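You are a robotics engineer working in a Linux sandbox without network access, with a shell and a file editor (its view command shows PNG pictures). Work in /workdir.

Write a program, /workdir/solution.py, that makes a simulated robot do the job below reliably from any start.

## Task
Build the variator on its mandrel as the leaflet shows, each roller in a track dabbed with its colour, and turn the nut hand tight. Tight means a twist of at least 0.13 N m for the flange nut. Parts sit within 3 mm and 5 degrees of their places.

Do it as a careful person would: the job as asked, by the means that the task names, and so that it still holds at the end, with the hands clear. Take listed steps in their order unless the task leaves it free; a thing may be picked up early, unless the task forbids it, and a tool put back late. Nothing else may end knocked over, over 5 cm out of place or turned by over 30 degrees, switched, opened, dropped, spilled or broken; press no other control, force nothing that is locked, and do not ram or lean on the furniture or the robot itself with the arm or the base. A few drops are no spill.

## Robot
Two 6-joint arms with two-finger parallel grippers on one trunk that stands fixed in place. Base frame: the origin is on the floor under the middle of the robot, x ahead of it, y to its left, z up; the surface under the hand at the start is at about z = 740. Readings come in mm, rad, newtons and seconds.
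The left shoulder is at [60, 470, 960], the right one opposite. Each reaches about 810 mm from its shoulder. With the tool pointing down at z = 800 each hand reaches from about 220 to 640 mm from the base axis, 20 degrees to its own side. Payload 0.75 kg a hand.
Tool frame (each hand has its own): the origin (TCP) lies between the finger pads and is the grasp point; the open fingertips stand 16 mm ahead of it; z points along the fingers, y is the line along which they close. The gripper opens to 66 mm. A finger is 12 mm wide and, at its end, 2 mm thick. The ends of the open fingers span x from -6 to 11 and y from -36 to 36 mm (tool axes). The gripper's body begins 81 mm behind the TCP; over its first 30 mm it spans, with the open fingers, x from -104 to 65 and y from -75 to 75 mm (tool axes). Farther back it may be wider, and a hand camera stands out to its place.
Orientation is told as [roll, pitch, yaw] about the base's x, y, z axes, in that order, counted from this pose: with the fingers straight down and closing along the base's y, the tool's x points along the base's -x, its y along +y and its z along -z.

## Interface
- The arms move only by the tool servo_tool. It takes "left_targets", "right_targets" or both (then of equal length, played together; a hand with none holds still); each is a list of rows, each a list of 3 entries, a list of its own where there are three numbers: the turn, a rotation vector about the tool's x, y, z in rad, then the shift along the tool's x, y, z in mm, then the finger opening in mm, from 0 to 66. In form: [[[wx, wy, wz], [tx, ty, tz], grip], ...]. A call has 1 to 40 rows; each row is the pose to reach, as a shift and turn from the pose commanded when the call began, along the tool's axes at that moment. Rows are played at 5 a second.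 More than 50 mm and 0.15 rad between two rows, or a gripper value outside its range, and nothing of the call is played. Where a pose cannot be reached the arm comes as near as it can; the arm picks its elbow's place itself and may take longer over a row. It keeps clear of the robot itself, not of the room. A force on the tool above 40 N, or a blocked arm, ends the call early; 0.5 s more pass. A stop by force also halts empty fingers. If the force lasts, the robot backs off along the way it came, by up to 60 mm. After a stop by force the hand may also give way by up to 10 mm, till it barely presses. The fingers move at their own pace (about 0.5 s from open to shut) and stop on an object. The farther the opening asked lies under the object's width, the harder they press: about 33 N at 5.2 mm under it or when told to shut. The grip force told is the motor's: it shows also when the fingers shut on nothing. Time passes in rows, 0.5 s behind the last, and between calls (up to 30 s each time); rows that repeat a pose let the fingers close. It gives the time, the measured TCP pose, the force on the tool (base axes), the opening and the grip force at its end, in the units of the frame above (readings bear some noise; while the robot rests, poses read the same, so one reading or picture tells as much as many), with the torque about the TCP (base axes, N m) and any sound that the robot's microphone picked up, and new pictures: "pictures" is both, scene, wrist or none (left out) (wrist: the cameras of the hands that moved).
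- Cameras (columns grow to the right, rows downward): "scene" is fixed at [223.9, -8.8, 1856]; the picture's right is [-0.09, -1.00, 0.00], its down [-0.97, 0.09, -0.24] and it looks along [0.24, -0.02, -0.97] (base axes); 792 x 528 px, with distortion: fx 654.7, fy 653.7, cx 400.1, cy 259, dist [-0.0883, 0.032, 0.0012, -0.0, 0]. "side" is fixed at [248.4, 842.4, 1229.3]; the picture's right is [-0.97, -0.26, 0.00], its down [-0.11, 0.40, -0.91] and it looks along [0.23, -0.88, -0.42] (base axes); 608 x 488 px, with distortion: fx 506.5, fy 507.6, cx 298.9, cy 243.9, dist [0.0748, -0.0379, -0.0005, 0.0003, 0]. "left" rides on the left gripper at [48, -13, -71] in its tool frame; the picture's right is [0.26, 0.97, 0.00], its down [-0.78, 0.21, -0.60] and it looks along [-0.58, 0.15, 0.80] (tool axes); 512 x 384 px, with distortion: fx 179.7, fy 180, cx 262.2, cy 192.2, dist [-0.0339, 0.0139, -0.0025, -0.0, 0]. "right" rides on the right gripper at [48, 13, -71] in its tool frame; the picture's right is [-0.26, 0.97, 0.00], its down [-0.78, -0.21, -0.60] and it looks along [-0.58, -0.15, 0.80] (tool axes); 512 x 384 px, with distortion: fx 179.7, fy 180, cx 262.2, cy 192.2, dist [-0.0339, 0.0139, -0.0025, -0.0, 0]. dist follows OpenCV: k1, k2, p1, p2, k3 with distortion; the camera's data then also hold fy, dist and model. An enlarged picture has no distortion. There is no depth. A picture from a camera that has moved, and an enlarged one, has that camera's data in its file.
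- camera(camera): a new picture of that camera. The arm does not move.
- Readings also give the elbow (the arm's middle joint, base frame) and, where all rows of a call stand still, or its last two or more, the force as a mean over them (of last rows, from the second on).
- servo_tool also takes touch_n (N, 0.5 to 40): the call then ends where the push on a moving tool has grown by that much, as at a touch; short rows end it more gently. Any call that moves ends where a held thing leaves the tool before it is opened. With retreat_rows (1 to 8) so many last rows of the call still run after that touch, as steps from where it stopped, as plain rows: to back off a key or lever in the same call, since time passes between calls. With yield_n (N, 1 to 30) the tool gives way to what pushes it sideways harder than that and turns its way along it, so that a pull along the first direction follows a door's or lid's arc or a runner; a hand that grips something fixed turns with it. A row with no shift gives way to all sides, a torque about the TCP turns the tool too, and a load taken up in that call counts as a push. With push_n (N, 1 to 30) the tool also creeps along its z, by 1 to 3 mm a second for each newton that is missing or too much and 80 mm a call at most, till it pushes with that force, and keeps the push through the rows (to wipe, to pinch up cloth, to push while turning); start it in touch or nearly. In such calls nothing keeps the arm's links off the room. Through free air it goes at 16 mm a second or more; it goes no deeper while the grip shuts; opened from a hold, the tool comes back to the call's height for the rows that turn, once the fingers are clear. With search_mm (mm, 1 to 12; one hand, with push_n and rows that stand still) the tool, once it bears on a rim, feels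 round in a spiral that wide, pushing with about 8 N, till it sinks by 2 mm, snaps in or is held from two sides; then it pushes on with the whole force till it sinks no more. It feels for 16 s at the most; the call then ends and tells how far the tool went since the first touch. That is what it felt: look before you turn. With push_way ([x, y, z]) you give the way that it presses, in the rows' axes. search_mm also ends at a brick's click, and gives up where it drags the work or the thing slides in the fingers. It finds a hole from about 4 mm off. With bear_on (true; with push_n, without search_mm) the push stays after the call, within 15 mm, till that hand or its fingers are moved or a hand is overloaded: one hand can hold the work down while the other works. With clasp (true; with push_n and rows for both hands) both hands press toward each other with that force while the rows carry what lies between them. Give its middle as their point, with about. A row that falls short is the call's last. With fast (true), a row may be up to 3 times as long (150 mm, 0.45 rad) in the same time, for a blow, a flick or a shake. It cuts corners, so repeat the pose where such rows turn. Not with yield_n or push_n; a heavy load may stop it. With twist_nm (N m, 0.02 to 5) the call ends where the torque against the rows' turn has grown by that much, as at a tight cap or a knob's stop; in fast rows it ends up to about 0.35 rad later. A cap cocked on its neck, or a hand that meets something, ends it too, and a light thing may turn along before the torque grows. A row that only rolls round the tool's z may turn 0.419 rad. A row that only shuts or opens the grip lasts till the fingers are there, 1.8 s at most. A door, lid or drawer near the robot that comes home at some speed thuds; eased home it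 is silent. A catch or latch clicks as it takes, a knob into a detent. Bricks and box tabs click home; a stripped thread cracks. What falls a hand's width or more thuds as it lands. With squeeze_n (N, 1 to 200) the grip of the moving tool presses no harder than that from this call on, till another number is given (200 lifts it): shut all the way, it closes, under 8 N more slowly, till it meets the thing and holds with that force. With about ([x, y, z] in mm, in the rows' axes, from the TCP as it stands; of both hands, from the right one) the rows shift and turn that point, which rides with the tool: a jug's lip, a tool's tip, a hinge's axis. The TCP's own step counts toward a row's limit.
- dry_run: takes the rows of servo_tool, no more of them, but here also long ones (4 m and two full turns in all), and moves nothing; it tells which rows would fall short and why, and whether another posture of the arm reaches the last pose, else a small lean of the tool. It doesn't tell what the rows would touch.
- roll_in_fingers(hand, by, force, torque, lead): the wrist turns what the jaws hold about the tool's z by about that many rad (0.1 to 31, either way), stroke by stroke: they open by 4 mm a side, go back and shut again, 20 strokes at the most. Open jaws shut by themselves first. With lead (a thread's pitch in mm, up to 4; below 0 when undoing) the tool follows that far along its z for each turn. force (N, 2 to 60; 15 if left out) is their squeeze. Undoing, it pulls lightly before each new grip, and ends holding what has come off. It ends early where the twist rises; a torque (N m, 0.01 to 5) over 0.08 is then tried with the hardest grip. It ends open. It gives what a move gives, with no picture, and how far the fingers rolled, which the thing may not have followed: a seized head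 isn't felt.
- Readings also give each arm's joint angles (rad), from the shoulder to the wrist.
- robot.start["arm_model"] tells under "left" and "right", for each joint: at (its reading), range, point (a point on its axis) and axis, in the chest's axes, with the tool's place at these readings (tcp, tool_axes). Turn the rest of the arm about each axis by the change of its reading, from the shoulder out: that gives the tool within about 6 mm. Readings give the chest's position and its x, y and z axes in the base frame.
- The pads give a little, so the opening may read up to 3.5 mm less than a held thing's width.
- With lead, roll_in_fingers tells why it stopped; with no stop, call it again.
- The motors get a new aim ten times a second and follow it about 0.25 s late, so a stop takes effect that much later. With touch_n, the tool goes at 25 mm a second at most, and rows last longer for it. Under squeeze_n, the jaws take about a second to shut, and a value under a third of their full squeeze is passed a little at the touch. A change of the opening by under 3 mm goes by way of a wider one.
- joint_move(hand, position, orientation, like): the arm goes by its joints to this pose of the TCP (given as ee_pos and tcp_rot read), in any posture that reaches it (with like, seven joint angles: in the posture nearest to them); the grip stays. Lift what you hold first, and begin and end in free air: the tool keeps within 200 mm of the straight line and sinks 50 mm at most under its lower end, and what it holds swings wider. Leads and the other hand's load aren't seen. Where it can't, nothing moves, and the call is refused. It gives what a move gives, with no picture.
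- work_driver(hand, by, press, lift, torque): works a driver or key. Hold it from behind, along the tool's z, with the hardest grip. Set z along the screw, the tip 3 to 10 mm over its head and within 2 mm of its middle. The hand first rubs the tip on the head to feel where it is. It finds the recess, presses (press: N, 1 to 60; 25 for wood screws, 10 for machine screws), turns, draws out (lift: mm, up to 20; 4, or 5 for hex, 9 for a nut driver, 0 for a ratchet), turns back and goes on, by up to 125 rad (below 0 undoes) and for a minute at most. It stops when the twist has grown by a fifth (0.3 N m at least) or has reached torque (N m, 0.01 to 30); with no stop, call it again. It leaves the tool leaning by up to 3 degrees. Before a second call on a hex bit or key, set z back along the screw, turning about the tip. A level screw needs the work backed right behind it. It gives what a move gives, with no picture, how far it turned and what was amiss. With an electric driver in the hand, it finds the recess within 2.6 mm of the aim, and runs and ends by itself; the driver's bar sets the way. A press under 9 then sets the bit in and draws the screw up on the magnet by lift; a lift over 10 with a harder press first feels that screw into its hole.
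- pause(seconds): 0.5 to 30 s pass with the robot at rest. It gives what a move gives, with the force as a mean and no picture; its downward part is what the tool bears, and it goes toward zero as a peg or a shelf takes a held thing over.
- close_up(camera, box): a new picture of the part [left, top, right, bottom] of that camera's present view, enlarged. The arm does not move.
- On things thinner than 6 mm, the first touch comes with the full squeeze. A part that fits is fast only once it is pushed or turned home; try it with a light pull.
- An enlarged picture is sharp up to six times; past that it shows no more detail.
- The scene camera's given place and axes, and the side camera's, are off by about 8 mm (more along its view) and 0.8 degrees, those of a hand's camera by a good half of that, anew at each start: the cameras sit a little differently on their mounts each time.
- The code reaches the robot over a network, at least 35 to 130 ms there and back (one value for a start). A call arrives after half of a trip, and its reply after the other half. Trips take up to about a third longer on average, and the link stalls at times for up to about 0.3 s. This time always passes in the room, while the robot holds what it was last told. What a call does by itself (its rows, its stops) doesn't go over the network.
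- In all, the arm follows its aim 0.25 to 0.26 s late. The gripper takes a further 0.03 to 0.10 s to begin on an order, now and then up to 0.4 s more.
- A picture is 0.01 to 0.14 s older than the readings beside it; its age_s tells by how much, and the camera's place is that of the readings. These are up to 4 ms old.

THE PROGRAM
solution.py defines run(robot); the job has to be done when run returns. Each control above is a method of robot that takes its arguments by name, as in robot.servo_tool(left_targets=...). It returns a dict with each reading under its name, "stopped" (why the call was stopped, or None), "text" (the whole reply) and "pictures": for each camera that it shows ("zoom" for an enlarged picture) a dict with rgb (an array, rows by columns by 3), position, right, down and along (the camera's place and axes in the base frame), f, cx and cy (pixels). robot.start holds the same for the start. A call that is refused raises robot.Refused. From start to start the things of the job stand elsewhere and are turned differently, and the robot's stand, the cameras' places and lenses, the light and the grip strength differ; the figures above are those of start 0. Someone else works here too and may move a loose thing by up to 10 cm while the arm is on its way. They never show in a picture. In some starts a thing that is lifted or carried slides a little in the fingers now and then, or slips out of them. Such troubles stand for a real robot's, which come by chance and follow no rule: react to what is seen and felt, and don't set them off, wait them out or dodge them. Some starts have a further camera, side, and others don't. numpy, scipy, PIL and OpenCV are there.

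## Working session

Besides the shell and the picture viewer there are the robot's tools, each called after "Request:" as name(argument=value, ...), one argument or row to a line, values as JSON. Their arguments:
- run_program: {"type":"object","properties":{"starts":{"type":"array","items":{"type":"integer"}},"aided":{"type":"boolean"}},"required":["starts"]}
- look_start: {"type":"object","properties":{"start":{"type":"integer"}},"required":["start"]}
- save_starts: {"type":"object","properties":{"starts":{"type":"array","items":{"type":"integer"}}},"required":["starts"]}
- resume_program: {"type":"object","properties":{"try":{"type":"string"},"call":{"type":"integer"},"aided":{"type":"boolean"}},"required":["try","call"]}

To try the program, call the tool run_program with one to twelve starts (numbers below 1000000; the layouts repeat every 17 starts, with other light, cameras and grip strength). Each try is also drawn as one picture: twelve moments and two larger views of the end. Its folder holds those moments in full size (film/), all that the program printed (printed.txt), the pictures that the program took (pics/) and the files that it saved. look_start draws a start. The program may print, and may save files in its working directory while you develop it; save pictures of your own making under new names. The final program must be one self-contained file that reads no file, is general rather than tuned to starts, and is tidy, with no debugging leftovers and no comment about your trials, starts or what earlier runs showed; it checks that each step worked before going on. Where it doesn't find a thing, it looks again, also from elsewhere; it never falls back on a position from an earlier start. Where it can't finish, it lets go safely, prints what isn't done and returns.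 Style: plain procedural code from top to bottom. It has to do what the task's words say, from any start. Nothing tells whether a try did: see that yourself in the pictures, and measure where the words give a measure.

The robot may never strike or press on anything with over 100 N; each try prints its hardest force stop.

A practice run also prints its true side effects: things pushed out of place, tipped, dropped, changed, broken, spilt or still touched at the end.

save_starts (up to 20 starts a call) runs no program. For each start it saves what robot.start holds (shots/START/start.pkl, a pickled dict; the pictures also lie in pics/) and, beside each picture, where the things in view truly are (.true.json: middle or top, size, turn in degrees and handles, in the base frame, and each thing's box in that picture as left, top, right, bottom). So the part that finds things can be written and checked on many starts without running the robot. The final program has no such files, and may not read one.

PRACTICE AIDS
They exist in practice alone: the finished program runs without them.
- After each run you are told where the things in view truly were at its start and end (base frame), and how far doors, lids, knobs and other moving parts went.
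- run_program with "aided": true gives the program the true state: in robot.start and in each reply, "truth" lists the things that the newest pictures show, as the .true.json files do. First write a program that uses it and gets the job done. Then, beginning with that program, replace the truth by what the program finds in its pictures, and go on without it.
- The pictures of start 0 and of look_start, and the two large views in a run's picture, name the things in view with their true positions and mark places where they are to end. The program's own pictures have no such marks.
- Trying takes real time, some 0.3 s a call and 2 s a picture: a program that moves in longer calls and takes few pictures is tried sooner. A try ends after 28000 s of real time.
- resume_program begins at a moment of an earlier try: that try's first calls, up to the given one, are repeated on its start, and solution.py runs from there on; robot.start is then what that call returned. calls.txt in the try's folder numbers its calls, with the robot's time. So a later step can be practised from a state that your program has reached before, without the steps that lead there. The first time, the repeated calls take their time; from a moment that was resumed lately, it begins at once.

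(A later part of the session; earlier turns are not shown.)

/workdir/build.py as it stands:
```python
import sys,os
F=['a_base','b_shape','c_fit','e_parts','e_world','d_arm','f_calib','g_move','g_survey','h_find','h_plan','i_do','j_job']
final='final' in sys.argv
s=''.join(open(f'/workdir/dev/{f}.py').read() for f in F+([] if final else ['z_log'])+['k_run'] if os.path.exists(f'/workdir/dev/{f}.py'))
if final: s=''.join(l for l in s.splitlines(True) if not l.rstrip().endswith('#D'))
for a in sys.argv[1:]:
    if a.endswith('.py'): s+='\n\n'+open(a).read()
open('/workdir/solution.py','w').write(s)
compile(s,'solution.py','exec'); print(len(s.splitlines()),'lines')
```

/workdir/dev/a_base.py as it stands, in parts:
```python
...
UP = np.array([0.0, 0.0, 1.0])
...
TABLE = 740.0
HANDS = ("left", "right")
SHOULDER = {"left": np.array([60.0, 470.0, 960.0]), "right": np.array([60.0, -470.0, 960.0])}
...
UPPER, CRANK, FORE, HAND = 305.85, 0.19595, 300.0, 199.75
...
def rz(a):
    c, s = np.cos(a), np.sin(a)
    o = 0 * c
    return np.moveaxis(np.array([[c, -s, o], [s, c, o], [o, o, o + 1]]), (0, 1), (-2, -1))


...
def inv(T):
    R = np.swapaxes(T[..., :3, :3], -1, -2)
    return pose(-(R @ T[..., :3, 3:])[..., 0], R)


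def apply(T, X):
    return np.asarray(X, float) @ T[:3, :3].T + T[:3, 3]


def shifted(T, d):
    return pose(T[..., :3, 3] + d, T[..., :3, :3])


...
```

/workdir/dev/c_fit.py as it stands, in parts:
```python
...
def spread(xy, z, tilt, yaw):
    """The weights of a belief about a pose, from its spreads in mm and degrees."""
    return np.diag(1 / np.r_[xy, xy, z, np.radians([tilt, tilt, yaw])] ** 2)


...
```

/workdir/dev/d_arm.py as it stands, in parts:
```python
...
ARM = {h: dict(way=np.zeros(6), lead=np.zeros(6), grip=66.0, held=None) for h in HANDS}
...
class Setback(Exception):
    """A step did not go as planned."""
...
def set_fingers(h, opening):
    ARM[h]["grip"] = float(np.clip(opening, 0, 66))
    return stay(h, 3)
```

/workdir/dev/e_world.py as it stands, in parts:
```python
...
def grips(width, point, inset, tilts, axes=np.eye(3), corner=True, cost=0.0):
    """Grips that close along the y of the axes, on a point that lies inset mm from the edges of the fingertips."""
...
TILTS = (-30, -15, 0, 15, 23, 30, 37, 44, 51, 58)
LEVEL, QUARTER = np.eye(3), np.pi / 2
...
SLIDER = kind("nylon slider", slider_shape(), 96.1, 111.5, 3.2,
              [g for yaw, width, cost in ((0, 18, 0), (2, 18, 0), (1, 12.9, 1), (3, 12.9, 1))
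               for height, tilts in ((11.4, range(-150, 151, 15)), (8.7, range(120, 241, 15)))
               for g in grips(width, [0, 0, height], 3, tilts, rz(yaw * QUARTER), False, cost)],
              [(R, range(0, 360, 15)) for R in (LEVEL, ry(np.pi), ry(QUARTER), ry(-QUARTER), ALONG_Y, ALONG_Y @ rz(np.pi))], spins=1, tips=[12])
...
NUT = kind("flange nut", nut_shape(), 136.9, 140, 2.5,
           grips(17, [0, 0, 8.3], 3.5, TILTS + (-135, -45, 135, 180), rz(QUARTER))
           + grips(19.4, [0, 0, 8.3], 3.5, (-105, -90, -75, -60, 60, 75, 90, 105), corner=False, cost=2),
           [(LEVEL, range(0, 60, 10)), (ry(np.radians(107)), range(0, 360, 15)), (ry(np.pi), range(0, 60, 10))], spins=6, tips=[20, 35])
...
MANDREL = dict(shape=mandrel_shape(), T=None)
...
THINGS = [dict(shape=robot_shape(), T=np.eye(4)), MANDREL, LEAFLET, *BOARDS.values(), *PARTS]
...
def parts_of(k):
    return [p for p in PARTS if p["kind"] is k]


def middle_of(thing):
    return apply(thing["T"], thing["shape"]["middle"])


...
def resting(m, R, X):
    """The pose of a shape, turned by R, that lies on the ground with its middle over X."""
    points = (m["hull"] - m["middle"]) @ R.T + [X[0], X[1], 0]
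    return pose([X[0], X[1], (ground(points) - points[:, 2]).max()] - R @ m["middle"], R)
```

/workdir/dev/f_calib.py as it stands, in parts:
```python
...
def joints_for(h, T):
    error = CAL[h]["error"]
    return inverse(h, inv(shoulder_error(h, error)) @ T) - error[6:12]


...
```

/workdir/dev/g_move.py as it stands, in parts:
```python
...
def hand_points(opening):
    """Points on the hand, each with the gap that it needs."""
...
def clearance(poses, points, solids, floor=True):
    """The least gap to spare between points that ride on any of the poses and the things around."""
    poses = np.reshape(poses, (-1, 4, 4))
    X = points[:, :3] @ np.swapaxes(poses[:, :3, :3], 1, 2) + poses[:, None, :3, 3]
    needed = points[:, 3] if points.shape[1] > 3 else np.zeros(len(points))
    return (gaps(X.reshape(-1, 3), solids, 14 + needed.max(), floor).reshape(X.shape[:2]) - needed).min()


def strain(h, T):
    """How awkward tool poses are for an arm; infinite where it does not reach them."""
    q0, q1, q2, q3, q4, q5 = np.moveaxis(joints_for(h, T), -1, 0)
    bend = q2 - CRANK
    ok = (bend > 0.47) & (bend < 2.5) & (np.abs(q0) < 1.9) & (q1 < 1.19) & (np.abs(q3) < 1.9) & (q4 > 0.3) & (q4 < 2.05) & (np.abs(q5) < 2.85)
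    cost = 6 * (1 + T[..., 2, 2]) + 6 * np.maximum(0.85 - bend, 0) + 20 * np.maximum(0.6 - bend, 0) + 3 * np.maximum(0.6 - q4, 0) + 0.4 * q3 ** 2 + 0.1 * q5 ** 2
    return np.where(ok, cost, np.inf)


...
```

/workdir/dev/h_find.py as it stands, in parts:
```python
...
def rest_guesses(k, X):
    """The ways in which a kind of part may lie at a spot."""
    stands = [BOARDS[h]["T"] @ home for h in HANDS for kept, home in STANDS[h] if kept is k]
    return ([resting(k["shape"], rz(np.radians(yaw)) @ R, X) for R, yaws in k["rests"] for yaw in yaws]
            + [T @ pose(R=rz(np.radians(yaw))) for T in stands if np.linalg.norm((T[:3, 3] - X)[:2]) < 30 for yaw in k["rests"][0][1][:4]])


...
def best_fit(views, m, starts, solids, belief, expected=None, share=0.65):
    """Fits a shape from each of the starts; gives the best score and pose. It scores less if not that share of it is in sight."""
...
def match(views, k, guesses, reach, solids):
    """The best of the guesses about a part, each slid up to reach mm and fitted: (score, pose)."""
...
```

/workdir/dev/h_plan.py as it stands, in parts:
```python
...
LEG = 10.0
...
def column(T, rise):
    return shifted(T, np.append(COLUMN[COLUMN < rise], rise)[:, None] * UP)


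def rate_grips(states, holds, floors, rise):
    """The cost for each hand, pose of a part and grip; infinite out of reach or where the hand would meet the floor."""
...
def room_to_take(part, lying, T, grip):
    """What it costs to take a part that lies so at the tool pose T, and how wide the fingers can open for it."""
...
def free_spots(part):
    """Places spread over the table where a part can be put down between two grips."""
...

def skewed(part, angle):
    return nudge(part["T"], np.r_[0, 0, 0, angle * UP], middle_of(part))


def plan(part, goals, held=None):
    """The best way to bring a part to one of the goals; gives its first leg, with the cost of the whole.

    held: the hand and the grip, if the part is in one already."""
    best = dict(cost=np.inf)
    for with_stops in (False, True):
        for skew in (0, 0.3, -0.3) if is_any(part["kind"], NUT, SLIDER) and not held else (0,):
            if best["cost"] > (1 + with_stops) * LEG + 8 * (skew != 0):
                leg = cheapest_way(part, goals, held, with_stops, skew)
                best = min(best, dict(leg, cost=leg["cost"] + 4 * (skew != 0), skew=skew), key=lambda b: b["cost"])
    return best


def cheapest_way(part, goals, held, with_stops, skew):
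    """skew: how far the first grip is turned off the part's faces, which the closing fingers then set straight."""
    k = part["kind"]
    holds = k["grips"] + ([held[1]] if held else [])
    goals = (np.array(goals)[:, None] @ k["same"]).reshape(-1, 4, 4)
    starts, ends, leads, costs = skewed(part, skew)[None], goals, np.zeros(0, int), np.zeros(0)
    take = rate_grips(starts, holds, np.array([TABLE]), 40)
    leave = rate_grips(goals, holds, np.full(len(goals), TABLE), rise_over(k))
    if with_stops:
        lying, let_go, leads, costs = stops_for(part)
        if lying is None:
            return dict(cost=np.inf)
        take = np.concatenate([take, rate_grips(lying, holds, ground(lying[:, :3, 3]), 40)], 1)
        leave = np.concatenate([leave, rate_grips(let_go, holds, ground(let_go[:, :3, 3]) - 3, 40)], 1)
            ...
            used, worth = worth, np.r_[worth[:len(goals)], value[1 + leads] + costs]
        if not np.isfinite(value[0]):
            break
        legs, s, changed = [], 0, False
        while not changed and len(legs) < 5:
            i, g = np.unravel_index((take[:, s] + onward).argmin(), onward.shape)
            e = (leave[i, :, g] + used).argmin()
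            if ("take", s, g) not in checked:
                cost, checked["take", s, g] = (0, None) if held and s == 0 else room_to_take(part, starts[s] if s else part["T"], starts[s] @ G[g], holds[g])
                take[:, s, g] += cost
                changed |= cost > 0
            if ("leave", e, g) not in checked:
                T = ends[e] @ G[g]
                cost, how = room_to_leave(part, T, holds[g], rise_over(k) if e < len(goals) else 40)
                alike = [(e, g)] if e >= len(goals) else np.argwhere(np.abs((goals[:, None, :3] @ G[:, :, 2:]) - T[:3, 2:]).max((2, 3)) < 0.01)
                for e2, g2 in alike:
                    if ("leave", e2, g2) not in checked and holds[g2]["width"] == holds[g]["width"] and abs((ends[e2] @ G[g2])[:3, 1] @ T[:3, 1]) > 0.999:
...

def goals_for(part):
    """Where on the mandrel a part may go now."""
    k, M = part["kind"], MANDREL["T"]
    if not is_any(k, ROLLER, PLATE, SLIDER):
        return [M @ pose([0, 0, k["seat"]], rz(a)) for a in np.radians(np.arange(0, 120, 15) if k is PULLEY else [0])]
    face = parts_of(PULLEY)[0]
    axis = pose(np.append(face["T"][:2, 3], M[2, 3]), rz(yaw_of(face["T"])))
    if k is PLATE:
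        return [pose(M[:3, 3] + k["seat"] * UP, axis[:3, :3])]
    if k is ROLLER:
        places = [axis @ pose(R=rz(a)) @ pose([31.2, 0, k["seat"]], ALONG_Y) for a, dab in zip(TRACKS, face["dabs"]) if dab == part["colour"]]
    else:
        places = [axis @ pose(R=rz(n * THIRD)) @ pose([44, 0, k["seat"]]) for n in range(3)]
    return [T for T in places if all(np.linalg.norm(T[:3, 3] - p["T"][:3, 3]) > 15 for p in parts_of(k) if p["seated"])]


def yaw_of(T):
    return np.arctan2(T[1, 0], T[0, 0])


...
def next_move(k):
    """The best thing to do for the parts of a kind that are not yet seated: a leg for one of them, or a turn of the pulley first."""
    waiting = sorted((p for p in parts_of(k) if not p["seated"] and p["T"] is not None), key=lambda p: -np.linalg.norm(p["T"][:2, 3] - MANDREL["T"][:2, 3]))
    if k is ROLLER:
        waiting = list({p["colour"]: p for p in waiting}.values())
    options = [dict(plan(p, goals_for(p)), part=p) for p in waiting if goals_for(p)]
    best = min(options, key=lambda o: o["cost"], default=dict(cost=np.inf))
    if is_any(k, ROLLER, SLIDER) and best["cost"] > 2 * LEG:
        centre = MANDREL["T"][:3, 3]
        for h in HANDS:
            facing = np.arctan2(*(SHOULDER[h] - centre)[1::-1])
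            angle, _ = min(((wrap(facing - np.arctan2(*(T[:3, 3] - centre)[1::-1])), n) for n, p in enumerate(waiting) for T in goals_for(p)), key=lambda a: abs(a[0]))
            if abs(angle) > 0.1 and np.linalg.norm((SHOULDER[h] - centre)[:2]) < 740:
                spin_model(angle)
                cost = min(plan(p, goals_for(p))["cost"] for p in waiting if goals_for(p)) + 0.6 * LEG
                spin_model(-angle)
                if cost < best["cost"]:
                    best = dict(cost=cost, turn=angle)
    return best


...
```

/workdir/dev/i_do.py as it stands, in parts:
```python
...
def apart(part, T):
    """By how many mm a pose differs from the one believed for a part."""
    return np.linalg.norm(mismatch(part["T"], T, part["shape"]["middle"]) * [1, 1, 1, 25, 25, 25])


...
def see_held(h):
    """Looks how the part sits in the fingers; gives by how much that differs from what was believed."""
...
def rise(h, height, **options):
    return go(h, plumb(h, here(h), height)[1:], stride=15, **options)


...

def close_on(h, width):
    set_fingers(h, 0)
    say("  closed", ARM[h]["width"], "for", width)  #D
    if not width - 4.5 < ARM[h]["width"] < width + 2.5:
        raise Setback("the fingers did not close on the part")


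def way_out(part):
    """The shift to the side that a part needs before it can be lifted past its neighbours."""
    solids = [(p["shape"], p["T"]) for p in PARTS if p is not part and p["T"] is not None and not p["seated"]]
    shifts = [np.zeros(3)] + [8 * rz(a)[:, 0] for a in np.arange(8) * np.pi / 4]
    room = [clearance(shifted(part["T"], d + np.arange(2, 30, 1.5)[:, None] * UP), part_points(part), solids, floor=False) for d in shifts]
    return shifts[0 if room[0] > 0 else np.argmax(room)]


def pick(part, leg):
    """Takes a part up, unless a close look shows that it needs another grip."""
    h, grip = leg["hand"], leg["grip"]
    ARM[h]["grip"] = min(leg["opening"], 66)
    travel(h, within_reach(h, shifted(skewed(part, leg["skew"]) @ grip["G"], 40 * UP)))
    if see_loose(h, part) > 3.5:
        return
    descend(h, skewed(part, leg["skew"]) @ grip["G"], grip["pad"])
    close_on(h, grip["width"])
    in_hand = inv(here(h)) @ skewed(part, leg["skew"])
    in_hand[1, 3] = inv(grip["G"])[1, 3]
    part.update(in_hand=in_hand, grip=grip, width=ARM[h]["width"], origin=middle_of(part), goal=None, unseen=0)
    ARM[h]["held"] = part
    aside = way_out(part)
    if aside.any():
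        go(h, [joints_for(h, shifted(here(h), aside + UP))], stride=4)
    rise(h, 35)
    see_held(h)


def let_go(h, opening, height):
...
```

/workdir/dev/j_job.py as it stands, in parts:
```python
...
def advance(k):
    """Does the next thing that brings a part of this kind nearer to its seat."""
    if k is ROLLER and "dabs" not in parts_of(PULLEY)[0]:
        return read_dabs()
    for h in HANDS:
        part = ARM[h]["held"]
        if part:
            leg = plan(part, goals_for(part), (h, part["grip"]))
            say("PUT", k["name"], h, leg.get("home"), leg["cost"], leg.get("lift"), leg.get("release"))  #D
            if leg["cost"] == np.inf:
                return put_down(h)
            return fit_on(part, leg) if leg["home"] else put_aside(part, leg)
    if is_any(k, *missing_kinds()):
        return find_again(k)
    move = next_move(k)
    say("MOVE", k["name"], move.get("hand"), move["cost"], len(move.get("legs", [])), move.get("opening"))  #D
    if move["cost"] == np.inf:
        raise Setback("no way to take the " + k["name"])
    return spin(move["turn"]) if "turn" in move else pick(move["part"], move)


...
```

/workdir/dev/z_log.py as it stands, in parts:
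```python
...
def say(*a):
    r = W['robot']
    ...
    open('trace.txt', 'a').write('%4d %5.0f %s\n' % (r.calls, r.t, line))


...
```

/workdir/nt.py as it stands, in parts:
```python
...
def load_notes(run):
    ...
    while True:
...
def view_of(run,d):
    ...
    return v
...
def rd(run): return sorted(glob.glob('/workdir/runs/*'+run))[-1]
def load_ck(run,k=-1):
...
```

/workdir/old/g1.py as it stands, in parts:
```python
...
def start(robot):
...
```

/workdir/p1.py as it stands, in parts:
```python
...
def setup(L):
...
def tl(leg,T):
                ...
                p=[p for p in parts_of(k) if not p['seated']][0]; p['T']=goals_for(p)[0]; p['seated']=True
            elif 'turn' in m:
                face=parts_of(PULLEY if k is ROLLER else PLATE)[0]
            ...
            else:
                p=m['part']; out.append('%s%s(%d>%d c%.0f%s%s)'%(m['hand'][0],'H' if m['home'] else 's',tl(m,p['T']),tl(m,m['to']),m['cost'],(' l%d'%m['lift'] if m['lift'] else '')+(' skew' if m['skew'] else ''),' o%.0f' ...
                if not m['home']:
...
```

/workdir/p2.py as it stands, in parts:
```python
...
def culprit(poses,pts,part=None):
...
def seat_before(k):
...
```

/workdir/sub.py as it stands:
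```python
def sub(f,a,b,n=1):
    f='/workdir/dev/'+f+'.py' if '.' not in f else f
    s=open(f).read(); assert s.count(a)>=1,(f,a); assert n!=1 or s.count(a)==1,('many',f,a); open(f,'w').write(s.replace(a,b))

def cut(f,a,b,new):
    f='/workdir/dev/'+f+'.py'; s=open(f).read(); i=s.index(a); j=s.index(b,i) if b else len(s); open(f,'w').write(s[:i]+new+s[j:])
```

```bash
cd /workdir; cat > ed3.py <<'EOF'
from sub import sub,cut
sub('h_find','''    starts = [T for _, T in found[:6]] or guesses[:1]
    firm = best_fit(views, m, starts, solids, spread(5, 0.08, 0.1, 15))
    loose = best_fit(views, m, [firm[1]] + starts[:3], solids, spread(5, 4, 8, 15))
''','''    sides = {}
    for T in [T for _, T in found] or guesses[:1]:
        sides.setdefault(tuple(T[2, :3].round()), []).append(T)
    fits = [(*best_fit(views, m, starts[:n], solids, spread(5, 0.08, 0.1, 15)), starts) for starts, n in zip(sides.values(), (5, 3, 2))]
    # A nut on its head shows only circles, and these also fit one that stands upright.
    *firm, starts = max(fits, key=lambda f: f[0] - 0.15 * (k is NUT and f[1][2, 2] < -0.9))
    loose = best_fit(views, m, [firm[1]] + starts[:3], solids, spread(5, 4, 8, 15))
''')
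sub('e_world','''TILTS + (-135, -45, 135, 180), rz(QUARTER))
''','''TILTS + (-45,), rz(QUARTER))
           + grips(23, [0, 0, 1.1], 3, (-165, -150, -135, 135, 150, 165), corner=False, cost=2)
''')
EOF
python3 ed3.py; cat > t1.py <<'EOF'
from p2 import *
run=rd('030_start97'); load_ck(run)
p=parts_of(NUT)[0]
t=time.process_time(); r=plan(p,goals_for(p)); print(r['cost'],[(l['hand'],l['grip']['width'],l['to'][2,:3].round(1)) for l in r.get('legs',[])],time.process_time()-t)
p['T']=None
for d in load_notes(run):
    if d['n'] in (50,52):
        v=view_of(run,d); s,T=match([v],NUT,rest_guesses(NUT,d['X']),25,[(t['shape'],T) for t,T in zip(THINGS,d['things']) if T is not None]); print(s,T[:3,2:].T)
EOF
python3 t1.py; python3 p1.py 3 10 1 11 2>&1 | cut -c1-260
```

```text
34.72058982210495 [('left', 23, array([-1. ,  0. , -0.3])), ('left', 19.4, array([ 0., -0.,  1.]))] 0.45450616
0.8042129050296927 [[  0.    -0.01   1.  ]
 [287.38 391.27 740.07]]
0.7352121216209361 [[ -0.    -0.     1.  ]
 [287.33 391.27 740.01]]
layout 3
   r shim lH(0>0 c10) [0s]
   boss lH(0>0 c10) [0s]
   d ring lH(0>0 c11 l2) [0s]
   y face lH(0>0 c10) [0s]
   roller rH(0>-30 c12 l2) lH(45>15 c15) rH(0>30 c17 l5) turnl-105/-105 rH(0>-30 c12 l2) turnl-60/-60 rH(0>-30 c12 l2) turnl-59/-59 rH(0>-30 c12 l2) [10s]
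    plate rH(-31>-37 c13) [0s]
   slider lH(0>0 c13) lH(30>30 c18 l2 skew) rH(45>45 c20 l2) [7s]
   r gear rH(-37>-37 c14) [0s]
   washer rH(-37>-37 c15 l4) [0s]
   ge nut ls(-28>-28 c35) lH(47>-60 c18) [1s]
layout 10
   r shim lH(0>0 c10) [0s]
   boss lH(0>0 c10) [0s]
   d ring lH(0>0 c11 l2) [0s]
   y face lH(0>0 c10) [0s]
   roller rH(0>-30 c12 l2) turnl51/51 rH(0>-30 c12 l2) turnl59/59 rH(0>-30 c12 l2) turnl59/59 rH(0>-30 c12 l2) turnl60/60 rH(0>-30 c12 l2) turnl60/60 rH(0>-30 c12 l2) [17s]
    plate rH(-38>-37 c14) [0s]
   slider rH(-30>-30 c13 l2) lH(45>45 c16 l2) rs(-30>-30 c24) lH(0>0 c11) [1s]
   r gear rH(-37>-37 c14) [0s]
   washer rH(-37>-37 c15 l4) [0s]
   ge nut ls(-2>-2 c33) lH(47>-60 c18) [1s]
layout 1
   r shim lH(-37>-37 c14 l1) [0s]
   boss lH(-37>-37 c14) [0s]
   d ring lH(-37>-37 c15 l3) [0s]
   y face lH(-37>-37 c14) [0s]
   roller rs(-15>-15 c24) lH(15>-30 c13 l2) rs(-15>-15 c30) lH(15>30 c18 l5) turnl70/75 rs(0>-30 c24) lH(-15>-30 c12 l2) turnl64/64 rs(0>-45 c25) lH(-15>-30 c12 l2) turnl55/59 rs(-15>-15 c24) lH(15>-30 c13 l2) turnl64/64 rs(15>-30 c24) lH(-15>-30 c12 l2) [9s]
    plate FAIL [0s]
   slider lH(-45>45 c23 l2 skew) rs(45>-45 c29) lH(-30>-30 c13 l2) FAIL [3s]
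   r gear rs(-23>-23 c25) lH(-37>-37 c14) [0s]
   washer rs(-30>-30 c31 l4) lH(-37>-37 c17) [0s]
   ge nut lH(45>45 c15) [0s]
layout 11
   r shim lH(-15>-15 c11 l1) [0s]
   boss lH(-15>-15 c11) [0s]
   d ring lH(-15>-15 c12 l3) [0s]
   y face lH(-15>-15 c10) [0s]
   roller rH(0>-30 c12 l2) rH(0>-30 c14 l2) turnl-79/-79 rH(0>-30 c12 l2) turnr-60/-60 rH(0>-30 c12 l2) turnl-59/-59 rH(0>-30 c12 l2) turnr-59/-59 rH(0>-30 c12 l2) [12s]
    plate rH(-32>-37 c14) [0s]
   slider rH(30>30 c13 l2) rs(0>0 c34 skew) rH(-45>45 c18 l2) FAIL [7s]
   r gear rH(-37>-37 c13) [0s]
   washer rH(-37>-37 c14 l4) [0s]
   ge nut lH(-15>-15 c11) [0s]
```

```bash
cd /workdir; python3 p2.py "(1,PLATE,0),(1,SLIDER,0),(1,SLIDER,1),(1,SLIDER,2),(11,SLIDER,0),(11,SLIDER,1),(11,SLIDER,2)" 2>&1 | cut -c1-420; ls shots | head -30; grep -v "^ *[0-9]" runs/018_start52/trace.txt | head; python3 - <<'EOF'
import json,glob
for s in (1,11):
    f=glob.glob(f'/workdir/shots/{s}/pics/*scene*.true.json')
    print(f)
    if f:
        d=json.load(open(f[0])); d=d if isinstance(d,list) else d.get('things',d)
        for t in d:
            if any(w in str(t.get('name')) for w in ('slider','ramp','plate')): print({k:v for k,v in t.items() if k!='box'})
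EOF
```

```text
== L 1 ramp plate [647.22 -22.84 758.2 ] z axis [-0.01  0.18  0.98] x axis [ 0.77  0.63 -0.1 ] dist [766, 738]
   left ok (w,tilt,approach) [] {}
   right ok (w,tilt,approach) [] {}
   leave left [(29.84, -58, True), (29.84, -51, True), (29.84, -44, True), (29.84, -37, True), (29.84, 30, True)]
   leave right []
   spots [[455, 45, 740], [455, -345, 740], [500, 405, 749]]
== L 1 nylon slider [ 735.13 -189.45  747.5 ] z axis [0. 0. 1.] x axis [ 0.59  0.81 -0.  ] dist [943, 731]
   left ok (w,tilt,approach) [] {}
   right ok (w,tilt,approach) [] {}
   leave left [(12.9, -60, False), (12.9, -45, False), (12.9, -30, False), (12.9, 30, False), (12.9, 45, False), (12.9, 60, False), (18, -45, True)]
   leave right []
   spots [[425, 30, 740], [440, 135, 740], [395, -180, 740], [500, 360, 749], [440, -330, 740]]
== L 1 nylon slider [ 402.18 -127.15  746.87] z axis [-1.   -0.08 -0.01] x axis [-0.   -0.04  1.  ] dist [688, 484]
   left ok (w,tilt,approach) [] {}
   right ok (w,tilt,approach) [(18, -45, 45), (18, -30, 59), (18, -30, 119), (18, -15, 75), (18, -15, 105), (18, 0, 90), (18, 15, 75), (18, 15, 105), (18, 30, 59), (18, 30, 119), (18, 30, 120), (18, 45, 45)] {}
   leave left [(12.9, -60, False), (12.9, -45, False), (12.9, -30, False), (12.9, 30, False), (12.9, 45, False), (12.9, 60, False), (18, -45, True)]
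   leave right []
   spots [[425, 30, 740], [440, 135, 740], [395, -165, 740], [500, 360, 749], [440, -330, 740]]
== L 1 nylon slider [391.65 -86.21 747.07] z axis [-1.    0.07 -0.01] x axis [ 0.01  0.06 -1.  ] dist [647, 507]
   left ok (w,tilt,approach) [] {}
   right ok (w,tilt,approach) [(18, -45, 45), (18, -30, 59), (18, -30, 119), (18, -15, 75), (18, -15, 105), (18, 0, 90), (18, 15, 75), (18, 15, 105), (18, 30, 59), (18, 30, 119), (18, 30, 120), (18, 45, 45)] {}
   leave left [(12.9, -60, False), (12.9, -45, False), (12.9, -30, False), (12.9, 30, False), (12.9, 45, False), (12.9, 60, False), (18, -45, True)]
   leave right []
   spots [[425, 30, 740], [440, 135, 740], [395, -180, 740], [500, 360, 749], [440, -330, 740]]
== L 11 nylon slider [ 339.   -102.09  747.5 ] z axis [ 0. -0.  1.] x axis [-0.41  0.91  0.  ] dist [636, 461]
   left ok (w,tilt,approach) [(18, -30, 29), (18, -15, 14)] {}
   right ok (w,tilt,approach) [(12.9, -30, 29), (12.9, -15, 14), (12.9, 0, 0), (12.9, 15, 14), (12.9, 30, 29), (18, -45, 45), (18, -30, 29), (18, -15, 14), (18, 0, 0), (18, 15, 14), (18, 30, 29), (18, 45, 45)] {'board': 1, 'robot': 1}
   leave left [(12.9, -60, False), (12.9, -45, False), (12.9, -30, False), (12.9, -15, False), (12.9, 0, False), (12.9, 15, False), (12.9, 30, False), (12.9, 45, False), (12.9, 60, False), (18, -60, False), (18, -60, True), (18, -45, True), (18, -30, True), (18, -15, True), (18, 0, True), (18, 15, True), (18, 30, True), (18, 45, True), (18, 60, False), (18, 60, True)]
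   leave right [(12.9, -60, False), (12.9, -45, False), (12.9, 45, False), (12.9, 60, False), (18, -30, True), (18, -15, True), (18, 30, True), (18, 60, False)]
   spots [[365, -30, 740], [605, 30, 740], [365, 165, 740], [500, -195, 749], [485, 315, 749], [425, -360, 740]]
== L 11 nylon slider [431.08 -69.8  746.46] z axis [-0.25 -0.97  0.  ] x axis [-0. -0. -1.] dist [655, 545]
   left ok (w,tilt,approach) [] {'mandrel': 4, 'sliding': 1}
   right ok (w,tilt,approach) [] {'board': 8}
   leave left [(12.9, -60, False), (12.9, -45, False), (12.9, -30, False), (12.9, -15, False), (12.9, 0, False), (12.9, 15, False), (12.9, 30, False), (12.9, 45, False), (12.9, 60, False), (18, -60, False), (18, -60, True), (18, -45, True), (18, -30, True), (18, -15, True), (18, 0, True), (18, 15, True), (18, 30, True), (18, 45, True), (18, 60, False), (18, 60, True)]
   leave right [(12.9, -60, False), (12.9, -45, False), (12.9, 45, False), (12.9, 60, False), (18, -30, True), (18, -15, True), (18, 30, True), (18, 60, False)]
   spots [[365, -30, 740], [425, -45, 740], [365, 165, 740], [500, -195, 749], [485, 315, 749], [425, -360, 740]]
== L 11 nylon slider [612.84 -65.59 749.  ] z axis [0.69 0.72 0.  ] x axis [ 0.72 -0.69  0.  ] dist [769, 684]
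   left ok (w,tilt,approach) [] {}
   right ok (w,tilt,approach) [] {'board': 2}
   leave left [(12.9, -60, False), (12.9, -45, False), (12.9, -30, False), (12.9, -15, False), (12.9, 0, False), (12.9, 15, False), (12.9, 30, False), (12.9, 45, False), (12.9, 60, False), (18, -60, False), (18, -60, True), (18, -45, True), (18, -30, True), (18, -15, True), (18, 0, True), (18, 15, True), (18, 30, True), (18, 45, True), (18, 60, False), (18, 60, True)]
   leave right [(12.9, -60, False), (12.9, -45, False), (12.9, 45, False), (12.9, 60, False), (18, -30, True), (18, -15, True), (18, 30, True), (18, 60, False)]
   spots [[365, -30, 740], [590, -15, 740], [365, 165, 740], [500, -195, 749], [485, 315, 749], [425, -360, 740]]
0
1
10
11
12
13
14
15
16
17
18
2
26
28
3
34
4
5
6
7
8
9
['/workdir/shots/1/pics/000_scene.true.json']
{'name': 'ramp plate', 'centre': [641.0, -33.0, 758.0], 'size': [100.0, 100.0, 18.0], 'yaw': 38.0, 'tilt': 10, 'foot_top_z': [736.0, 779.0]}
{'name': 'nylon slider', 'centre': [397.0, -133.0, 746.0], 'size': [13.0, 18.0, 15.0], 'yaw': 34.0, 'tilt': 90, 'foot_top_z': [740.0, 753.0]}
{'name': 'nylon slider', 'centre': [727.0, -201.0, 747.0], 'size': [13.0, 18.0, 15.0], 'yaw': 53.0, 'tilt': 0, 'foot_top_z': [740.0, 755.0]}
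{'name': 'nylon slider', 'centre': [386.0, -93.0, 746.0], 'size': [13.0, 18.0, 15.0], 'yaw': -172.0, 'tilt': 90, 'foot_top_z': [740.0, 753.0]}
['/workdir/shots/11/pics/000_scene.true.json']
{'name': 'ramp plate', 'centre': [691.0, -292.0, 754.0], 'size': [100.0, 100.0, 18.0], 'yaw': -115.0, 'tilt': 5, 'foot_top_z': [738.0, 769.0]}
{'name': 'nylon slider', 'centre': [342.0, -99.0, 747.0], 'size': [13.0, 18.0, 15.0], 'yaw': 114.0, 'tilt': 0, 'foot_top_z': [740.0, 755.0]}
{'name': 'nylon slider', 'centre': [616.0, -62.0, 749.0], 'size': [13.0, 18.0, 15.0], 'yaw': -45.0, 'tilt': 90, 'foot_top_z': [740.0, 758.0]}
{'name': 'nylon slider', 'centre': [434.0, -66.0, 746.0], 'size': [13.0, 18.0, 15.0], 'yaw': -104.0, 'tilt': 90, 'foot_top_z': [740.0, 753.0]}
```

```bash
cd /workdir; cat > t2.py <<'EOF'
from p2 import *
import pickle
st=pickle.load(open('shots/1/start.pkl','rb'))
for j in st['arm_model']['right']['joints'] if 'joints' in st['arm_model']['right'] else []: print(j.get('range'))
def dbg(L,k,i,h,skew=0):
    setup(L); seat_before(k); p=parts_of(k)[i]; out=[]
    for g in k['grips']:
        T=skewed(p,skew)@g['G']
        if T[2,2]>-0.4: continue
        w=T[:3,3]-HAND*T[:3,2]-SHOULDER[h]; q=joints_for(h,T); q2=joints_for(h,shifted(T,40*UP))
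        fl=clearance(T,hand_points(g['width']+4.4),[])
        out.append((np.linalg.norm(w),'w%.0f tilt %d/%d dist %.0f q %s bend40 %.2f floor %.1f %s'%(g['width'],tl(dict(grip=g),skewed(p,skew)),np.degrees(np.arccos(-T[2,2])),np.linalg.norm(w),np.r_[q[:2],q[2]-CRANK,q[3:]].round(2),q2[2]-CRANK,fl,culprit(column(T,40),hand_points(g['width']+4.4)))))
    print('--',L,k['name'],i,h,skew)
    for d,s in sorted(out)[:int(os.environ.get('N',12))]: print(s)
if __name__=='__main__':
  for a in eval(sys.argv[1]): dbg(*a)
EOF
python3 t2.py "(1,PLATE,0,'right'),(1,SLIDER,0,'right'),(1,SLIDER,0,'right',-0.3)"; python3 -c "
import pickle;st=pickle.load(open('/workdir/shots/1/start.pkl','rb'));print(st['arm_model']['right'])" | cut -c1-1500
```

```text
-- 1 ramp plate 0 right 0
w30 tilt -52/52 dist 578 q [ 0.66  1.2   0.57 -0.27  0.34  0.17] bend40 0.61 floor 14.0 ramp plate 0.9
w30 tilt -54/55 dist 585 q [ 0.74  1.26  0.48 -0.91  0.52  0.96] bend40 0.53 floor 14.0 ramp plate 0.7
w30 tilt -50/50 dist 586 q [ 0.58  1.24  0.46  0.5   0.5  -0.74] bend40 0.50 floor 14.0 ramp plate 1.1
w30 tilt -45/45 dist 594 q [ 0.66  1.28  0.34 -0.19  0.61  0.09] bend40 0.37 floor 14.0 ramp plate 0.9
w30 tilt -47/48 dist 600 q [ 0.73  1.38  0.16 -0.56  0.76  0.59] bend40 0.23 floor 14.0 ramp plate 0.7
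w30 tilt -43/43 dist 601 q [ 0.6   1.39  0.1   0.22  0.79 -0.45] bend40 0.17 floor 14.0 ramp plate 1.1
w30 tilt -57/57 dist 607 q [ 0.8   1.5   0.01 -0.93  0.89  1.04] bend40 0.01 floor 12.4 ramp plate 0.7
w30 tilt -49/48 dist 609 q [ 0.52  1.46  0.01  0.61  0.91 -0.93] bend40 0.01 floor 14.0 ramp plate 1.4
w30 tilt -38/38 dist 613 q [ 0.67  1.42  0.01 -0.16  0.92  0.05] bend40 0.01 floor 14.0 ramp plate 0.9
w30 tilt -40/41 dist 618 q [ 0.73  1.42  0.01 -0.43  0.97  0.46] bend40 0.01 floor 14.0 ramp plate 0.7
w30 tilt -36/36 dist 619 q [ 0.61  1.41  0.01  0.12  0.97 -0.36] bend40 0.01 floor 14.0 ramp plate 1.1
w30 tilt -50/50 dist 620 q [ 0.79  1.46  0.01 -0.78  0.98  0.92] bend40 0.01 floor 14.0 ramp plate 0.7
-- 1 nylon slider 0 right 0
w18 tilt 60/59 dist 590 q [0.22 1.36 0.4  1.17 0.72 1.69] bend40 0.49 floor -25.4 table -25.4
w18 tilt -60/59 dist 592 q [ 0.22  1.36  0.37  1.14  0.72 -1.4 ] bend40 0.46 floor -3.0 table -3.0
w18 tilt 45/44 dist 609 q [0.25 1.47 0.01 0.58 0.97 2.29] bend40 0.01 floor 5.5 nylon slider 1.9
w18 tilt -45/44 dist 612 q [ 0.26  1.46  0.01  0.57  0.97 -0.84] bend40 0.01 floor 5.5 nylon slider 1.9
w18 tilt 30/29 dist 641 q [0.29 1.41 0.01 0.32 1.18 2.49] bend40 0.01 floor 6.1 nylon slider 1.9
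w18 tilt -30/29 dist 646 q [ 0.3   1.41  0.01  0.31  1.19 -0.64] bend40 0.01 floor 6.1 nylon slider 1.9
w13 tilt 60/60 dist 663 q [ 0.63  1.53  0.01 -1.09  1.3  -1.51] bend40 0.01 floor -25.5 table -25.5
w13 tilt -60/60 dist 663 q [ 0.62  1.52  0.01 -1.09  1.3   1.62] bend40 0.01 floor -3.1 board -9.1
w13 tilt 45/45 dist 668 q [ 0.58  1.46  0.01 -0.79  1.33 -1.69] bend40 0.01 floor 5.5 board -0.5
w13 tilt -45/45 dist 669 q [ 0.57  1.45  0.01 -0.79  1.33  1.44] bend40 0.01 floor 5.5 nylon slider 1.9
w13 tilt 30/30 dist 682 q [ 0.52  1.41  0.01 -0.51  1.4  -1.84] bend40 0.01 floor 6.1 nylon slider 1.9
w18 tilt 15/14 dist 682 q [0.34 1.38 0.01 0.13 1.41 2.6 ] bend40 0.01 floor 7.0 nylon slider 1.9
-- 1 nylon slider 0 right -0.3
w18 tilt 60/59 dist 563 q [0.3  1.2  0.72 1.56 0.35 1.46] bend40 0.78 floor -25.4 table -25.4
w18 tilt -60/59 dist 565 q [ 0.3   1.2   0.7   1.48  0.34 -1.6 ] bend40 0.75 floor -3.0 board -9.0
w18 tilt 45/44 dist 587 q [0.32 1.26 0.44 0.42 0.6  2.6 ] bend40 0.48 floor 5.5 nylon slider 0.3
w18 tilt -45/44 dist 592 q [ 0.32  1.29  0.36  0.38  0.64 -0.5 ] bend40 0.40 floor 5.5 nylon slider 0.3
w18 tilt 30/29 dist 626 q [0.34 1.41 0.01 0.15 1.09 2.87] bend40 0.01 floor 6.1 nylon slider 0.3
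w18 tilt -30/29 dist 632 q [ 0.34  1.41  0.01  0.14  1.1  -0.27] bend40 0.01 floor 6.1 nylon slider 0.3
w18 tilt 15/14 dist 675 q [0.36 1.38 0.01 0.05 1.38 2.93] bend40 0.01 floor 7.0 nylon slider 0.5
w18 tilt -15/14 dist 682 q [ 0.36  1.37  0.01  0.05  1.38 -0.21] bend40 0.01 floor 7.0 nylon slider 0.5
w13 tilt -45/45 dist 712 q [ 0.58  1.45  0.01 -0.81  1.55  1.66] bend40 0.01 floor 5.5 nylon slider -0.2
w13 tilt 45/45 dist 713 q [ 0.59  1.46  0.01 -0.81  1.55 -1.47] bend40 0.01 floor 5.5 nylon slider -0.2
w13 tilt 30/30 dist 713 q [ 0.53  1.41  0.01 -0.54  1.55 -1.57] bend40 0.01 floor 6.1 nylon slider -0.2
w13 tilt -30/30 dist 714 q [ 0.52  1.4   0.01 -0.54  1.55  1.56] bend40 0.01 floor 6.1 nylon slider -0.2
{'at': [0.87266, 0.1021, 0.0, 1.3994, 0.00035, 1.6619, 0.8683], 'range': [[-3.05433, 3.05433], [-1.81514, 1.22173], [0.0, 0.0], [0.03491, 3.10669], [-3.05433, 3.05433], [-1.8326, 2.19911], [-3.05433, 3.05433]], 'point': [[60.0, -470.0, -48.1], [60.0, -470.0, 0.0], [60.0, -470.0, 0.0], [117.7, -401.2, 292.4], [246.0, -248.3, 306.2], [310.1, -171.9, 313.1], [308.6, -173.6, 208.4]], 'axis': [[0.0, 0.0, 1.0], [-0.7661, 0.6427, 0.0], [0.0, 0.0, 0.0], [-0.7661, 0.6427, 0.0], [0.6412, 0.7642, 0.0692], [-0.7661, 0.6427, 0.0003], [-0.0143, -0.0165, -0.9998]], 'slides': [False, False, False, False, False, False, False], 'tcp': [307.3, -175.2, 113.4], 'tool_axes': [[-0.9999, -0.0035, 0.0135], [-0.0037, 0.9999, -0.0164], [-0.0135, -0.0165, -0.9998]]}
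```

```bash
cd /workdir; cat > ed4.py <<'EOF'
from sub import sub,cut
cut('h_plan','def skewed(','    k = part["kind"]\n    holds','''def plan(part, goals, held=None):
    """The best way to bring a part to one of the goals; gives its first leg, with the cost of the whole.

    held: the hand and the grip, if the part is in one already."""
    direct = cheapest_way(part, goals, held, False)
    return direct if direct["cost"] < 2 * LEG else min(direct, cheapest_way(part, goals, held, True), key=lambda way: way["cost"])


def cheapest_way(part, goals, held, with_stops):
''')
sub('h_plan','skewed(part, skew)[None]','part["T"][None]')
sub('h_plan','starts[s] if s else part["T"], starts[s] @ G[g]','starts[s], starts[s] @ G[g]')
sub('h_plan','def goals_for(','''def plan_fetch(part):
    """A rough grip from any side, just to bring a part that no proper grip can take into the open."""
    holds, X = [], apply(part["T"], part["shape"]["X"])
    for R in rz(np.radians(np.arange(0, 360, 8))):
        across = X @ R[:, 1]
        a, b = (X[across * side > (across * side).max() - 0.7].mean(0) for side in (-1, 1))
        if np.ptp(across) < 50:
            cost = 0.5 * np.linalg.norm(np.cross(b - a, R[:, 1]))
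            holds += grips(np.ptp(across), (a + b) / 2, 3, TILTS + (48, 55), R, cost=cost)
    holds = [dict(g, G=inv(part["T"]) @ g["G"], rough=True) for g in holds]
    best = dict(cost=np.inf)
    if holds:
        costs = rate_grips(part["T"][None], holds, np.array([TABLE]), 40)[:, 0] + [g["cost"] for g in holds]
        for i, g in zip(*np.unravel_index(np.argsort(costs, None), costs.shape)):
            if costs[i, g] >= best["cost"]:
                break
            cost, opening = room_to_take(part, part["T"], part["T"] @ holds[g]["G"], holds[g])
            if costs[i, g] + cost < best["cost"]:
                best = dict(cost=costs[i, g] + cost, hand=HANDS[i], grip=holds[g], opening=opening, part=part)
    return best


def goals_for(''')
sub('h_plan','''                    best = dict(cost=cost, turn=angle)
    return best''','''                    best = dict(cost=cost, turn=angle)
    return best if best["cost"] < np.inf else min(map(plan_fetch, waiting), key=lambda way: way["cost"])''')
sub('g_move','(q1 < 1.19)','(q1 < 1.208)')
sub('g_move','+ 3 * np.maximum(0.6 - q4, 0) + 0.4 * q3 ** 2 + 0.1 * q5 ** 2','\n    cost += 60 * np.maximum(q1 - 1.16, 0) + 3 * np.maximum(0.6 - q4, 0) + 0.4 * q3 ** 2 + 0.1 * q5 ** 2')
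sub('g_move','20 * np.maximum(0.6 - bend, 0) \n','20 * np.maximum(0.6 - bend, 0)\n')
cut('i_do','def close_on(','def way_out(','''def close_on(h, grip):
    set_fingers(h, 0)
    say("  closed", ARM[h]["width"], "for", grip["width"])  #D
    if not (2 if "rough" in grip else grip["width"] - 4.5) < ARM[h]["width"] < grip["width"] + 2.5:
        raise Setback("the fingers did not close on the part")


''')
sub('i_do','close_on(h, grip["width"])','close_on(h, grip)',2)
sub('i_do','skewed(part, leg["skew"])','part["T"]',2)
sub('i_do','''    rise(h, 35)
    see_held(h)
''','''    rise(h, 35)
    if "rough" not in grip:
        see_held(h)
''')
sub('j_job','''            leg = plan(part, goals_for(part), (h, part["grip"]))
''','''            leg = dict(cost=np.inf) if "rough" in part["grip"] else plan(part, goals_for(part), (h, part["grip"]))
''')
sub('p1.py','''            elif 'turn' in m:''','''            elif 'rough' in m.get('grip',{}):
                p=m['part']; T=p['T']@m['grip']['G']; out.append('FETCH%s(%d w%.1f c%.0f o%.0f q1 %.3f)'%(m['hand'][0],tl(m,p['T']),m['grip']['width'],m['cost'],m['opening']-m['grip']['width'],joints_for(m['hand'],T)[1]))
                p['T']=resting(p['shape'],p['T'][:3,:3],min(free_spots(p),key=lambda X:abs(np.linalg.norm((X-SHOULDER[m['hand']])[:2])-480)))
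            elif 'turn' in m:''')
sub('p1.py',"+(' skew' if m['skew'] else '')","")
EOF
python3 ed4.py; python3 build.py; grep -n skew dev/*.py; ONLY=ate,der,nut python3 p1.py 0 1 2 3 4 5 6 7 8 9 10 11 12 13 14 15 16 2>&1 | cut -c1-260
```

```text
2190 lines
dev/i_do.py:118:    askew = np.linalg.norm(miss[3:] if k is SLIDER else np.cross(T[:3, 2], goal[:3, 2]))
dev/i_do.py:119:    return np.hypot(*miss[:2]) < 3 and abs(miss[2]) < 2.5 and askew < 0.11
layout 0
    plate rH(-41>-44 c14) [0s]
   slider lH(-15>-15 c12 l1) rH(-45>-45 c17 l2) rs(0>0 c47) rs(45>-45 c35) rH(-45>45 c19 l2) [2s]
   ge nut lH(30>30 c13) [0s]
layout 1
    plate rs(-52>-58 c37) lH(-37>-37 c14) [0s]
   slider rs(-15>-15 c33) lH(45>-45 c19 l2) turnl-59/-59 rs(45>-45 c28) lH(-30>-30 c13 l2) FAIL [3s]
   ge nut lH(45>45 c15) [0s]
layout 2
    plate rH(-36>-37 c13) [0s]
   slider rH(30>30 c13 l2) rH(45>45 c16 l2) rs(-15>-15 c23) lH(-15>-15 c11 l1) [1s]
   ge nut lH(-15>-15 c10) [0s]
layout 3
    plate rH(-33>-37 c14) [0s]
   slider lH(0>0 c13) rs(-15>-15 c21) lH(0>0 c11) ls(-15>-15 c23) lH(0>0 c10) [7s]
   ge nut ls(-28>-28 c35) lH(47>-60 c18) [0s]
layout 4
    plate rH(-46>-51 c16) [0s]
   slider rH(25>30 c15 l2) turnl106/106 rH(-30>-30 c16 l2) rs(45>45 c29) lH(-15>-15 c12 l1) [2s]
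   ge nut FAIL [0s]
layout 5
    plate lH(-23>-23 c12) [0s]
   slider lH(-32>-30 c13 l2) lH(46>45 c16 l2) turnl97/97 rs(-15>-15 c24) lH(-15>-15 c11 l1) [1s]
   ge nut lH(-23>-23 c12) [0s]
layout 6
    plate rH(-26>-30 c12) [0s]
   slider lH(-15>-15 c11 l1) lH(-30>-30 c17 l2) turnr73/73 rs(0>0 c21) rH(-15>-15 c11 l1) [14s]
   ge nut rH(-30>-30 c13) [0s]
layout 7
    plate rH(-37>-37 c13) [0s]
   slider rH(45>45 c17 l2) rs(-15>-15 c24) rH(-30>-30 c13 l2) turnl111/174 rH(45>45 c17 l2) [2s]
   ge nut lH(30>30 c12) [0s]
layout 8
    plate rH(-25>-30 c12) [0s]
   slider rH(30>30 c13 l2) rH(45>45 c15 l2) turnl75/75 rH(-15>-15 c15 l1 o8) [3s]
   ge nut lH(0>0 c10) [0s]
layout 9
    plate lH(-51>-51 c22) [0s]
   slider lH(-30>-30 c13 l2) rs(-15>-15 c28) lH(45>45 c16 l2) turnl87/87 rs(-15>-15 c25 o8) lH(-30>-30 c13 l2) [2s]
   ge nut lH(-30>-30 c14) [0s]
layout 10
    plate rH(-36>-37 c14) [0s]
   slider rH(-30>-30 c12 l2) lH(45>45 c16 l2) rs(-30>-30 c24) lH(0>0 c11) [1s]
   ge nut ls(-2>-2 c33) lH(47>-60 c18) [0s]
layout 11
    plate rH(-41>-44 c14) [0s]
   slider lH(-30>-30 c13 l2) FETCHr(0 w19.4 c1 o12 q1 0.929) rs(-30>48 c27) rH(-30>-30 c13 l2) FETCHr(-37 w13.2 c4 o12 q1 1.118) rs(0>0 c42) ls(-30>48 c28) lH(15>15 c13 l1) [5s]
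   ge nut lH(-15>-15 c11) [0s]
layout 12
    plate rH(30>30 c12) [0s]
   slider rH(-15>-15 c11 l1) ls(15>15 c22) lH(0>0 c10) rs(-45>-45 c30) lH(-15>-15 c13 l1) [8s]
   ge nut lH(15>15 c10) [0s]
layout 13
    plate rH(-15>-15 c11) [0s]
   slider rH(0>0 c10) rH(30>30 c13 l2) rs(-7>0 c24) rH(30>30 c13 l2) [5s]
   ge nut lH(-15>-15 c11) [0s]
layout 14
    plate rH(-51>-51 c17) [0s]
   slider rH(45>45 c16 l2) rs(-30>-30 c25) lH(-30>-30 c12 l2) turnl92/130 rs(-45>-45 c29) lH(-30>-30 c13 l2) [2s]
   ge nut lH(-37>-37 c13) [0s]
layout 15
    plate rH(-44>-44 c15) [0s]
   slider lH(-11>-15 c11 l1) rs(-15>-15 c21) lH(0>0 c10) turnl-154/-154 rH(-30>-30 c15 l2) [5s]
   ge nut lH(15>15 c11) [0s]
layout 16
    plate rH(-24>-30 c12) [0s]
   slider rH(45>45 c16 l2) turnl50/50 rH(-19>-15 c12 l1) turnr-100/-119 rs(0>0 c23) rH(-15>-15 c11 l1) [7s]
   ge nut lH(45>45 c15) [0s]
```

```bash
cd /workdir; cat > t3.py <<'EOF'
from p2 import *
def fetchdbg(L,k,i,h):
    setup(L); seat_before(k); part=parts_of(k)[i]; X = apply(part["T"], part["shape"]["X"]); out=[]
    print(middle_of(part),part['T'][:3,2],MANDREL['T'][:3,3])
    for R in rz(np.radians(np.arange(0, 360, 8))):
        across = X @ R[:, 1]
        a, b = (X[across * side > (across * side).max() - 0.7].mean(0) for side in (-1, 1))
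        for g in grips(np.ptp(across), (a + b) / 2, 3, TILTS + (48, 55), R):
            T=g['G']; q=joints_for(h,T)
            if q[2]-CRANK>0.3 and q[1]<1.25: out.append((q[1],'yaw %d w%.0f tilt %d q %s strain %.1f %.1f %s'%(np.degrees(yaw_of(R)),g['width'],np.degrees(np.arccos(-T[2,2])),np.r_[q[:2],q[2]-CRANK,q[3:]].round(3),strain(h,T),strain(h,shifted(T,40*UP)),culprit(column(T,40),hand_points(g['width']+4.4)))))
    for _,s in sorted(out)[:14]: print(s)
fetchdbg(1,SLIDER,0,'right'); fetchdbg(4,NUT,0,'left'); fetchdbg(4,NUT,0,'right')
EOF
python3 t3.py
```

```text
[ 735.13 -189.45  747.5 ] [0. 0. 1.] [656.18 147.24 739.98]
yaw 24 w22 tilt 58 q [ 0.37  1.17  0.73  0.77  0.11 -0.74] strain inf inf starter gear -7.5
yaw 24 w22 tilt 54 q [ 0.37  1.18  0.69  0.2   0.19 -0.17] strain inf inf starter gear -6.6
yaw 16 w22 tilt 58 q [ 0.42  1.18  0.72 -1.28  0.2   1.41] strain inf inf starter gear -7.5
yaw 16 w22 tilt 54 q [ 0.42  1.19  0.67 -0.76  0.25  0.88] strain inf inf starter gear -6.6
yaw 32 w21 tilt 58 q [ 0.33  1.19  0.7   1.26  0.26 -1.33] strain inf inf board -7.0
yaw 32 w21 tilt 54 q [ 0.33  1.19  0.66  0.85  0.29 -0.92] strain inf 4.5 board -1.8
yaw 24 w22 tilt 50 q [ 0.38  1.2   0.61  0.08  0.32 -0.06] strain 6.7 4.1 starter gear -5.7
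yaw 16 w22 tilt 50 q [ 0.41  1.2   0.59 -0.42  0.35  0.55] strain 7.4 4.2 starter gear -5.7
yaw 8 w22 tilt 58 q [ 0.46  1.21  0.66 -1.28  0.36  1.5 ] strain 8.3 5.0 starter gear -7.5
yaw 32 w21 tilt 50 q [ 0.34  1.21  0.58  0.52  0.39 -0.58] strain inf 4.2 nylon slider 1.4
yaw 8 w22 tilt 54 q [ 0.46  1.21  0.62 -1.    0.39  1.21] strain inf 4.7 starter gear -6.6
yaw 24 w22 tilt 48 q [ 0.38  1.22  0.53  0.05  0.43 -0.02] strain inf 4.7 starter gear -0.9
yaw 40 w21 tilt 58 q [ 0.29  1.22  0.63  1.22  0.42 -1.37] strain inf 5.0 board -7.0
yaw 16 w22 tilt 48 q [ 0.41  1.23  0.52 -0.3   0.45  0.43] strain inf 5.0 starter gear -0.1
[653.04 127.21 746.46] [ 0. -0.  1.] [525.39  77.36 740.  ]
yaw -32 w23 tilt 50 q [-0.5   1.03  1.   -1.06  0.03  1.08] strain inf inf sliding pulley face -7.7
yaw -32 w23 tilt 54 q [-0.5   1.03  1.05 -2.76  0.09  2.77] strain inf inf mandrel -10.9
yaw -23 w23 tilt 50 q [-0.55  1.03  1.    1.27  0.09 -1.37] strain inf inf sliding pulley face -8.8
yaw -23 w23 tilt 54 q [-0.55  1.03  1.05  2.22  0.13 -2.32] strain inf inf mandrel -10.9
yaw -32 w23 tilt 48 q [-0.5   1.03  0.96 -0.33  0.11  0.35] strain inf inf sliding pulley face -7.2
yaw -32 w23 tilt 58 q [-0.5   1.03  1.08 -2.93  0.17  2.95] strain inf inf mandrel -14.6
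yaw -23 w23 tilt 48 q [-0.54  1.04  0.96  0.66  0.14 -0.76] strain inf inf sliding pulley face -8.5
yaw -23 w23 tilt 58 q [-0.55  1.04  1.08  2.53  0.2  -2.63] strain inf inf mandrel -14.6
yaw -40 w23 tilt 50 q [-0.46  1.04  0.98 -1.35  0.17  1.47] strain inf inf sliding pulley face -8.8
yaw -40 w23 tilt 54 q [-0.46  1.04  1.03 -1.95  0.19  2.08] strain inf inf board -8.9
yaw -40 w23 tilt 48 q [-0.46  1.04  0.94 -0.92  0.2   1.05] strain inf inf sliding pulley face -9.2
yaw -40 w23 tilt 58 q [-0.45  1.04  1.06 -2.25  0.24  2.38] strain inf inf board -9.3
yaw -32 w23 tilt 44 q [-0.51  1.05  0.89 -0.16  0.23  0.18] strain inf inf sliding pulley face -8.6
yaw -15 w23 tilt 50 q [-0.59  1.05  0.96  1.28  0.24 -1.49] strain inf inf sliding pulley face -17.7
[653.04 127.21 746.46] [ 0. -0.  1.] [525.39  77.36 740.  ]
```

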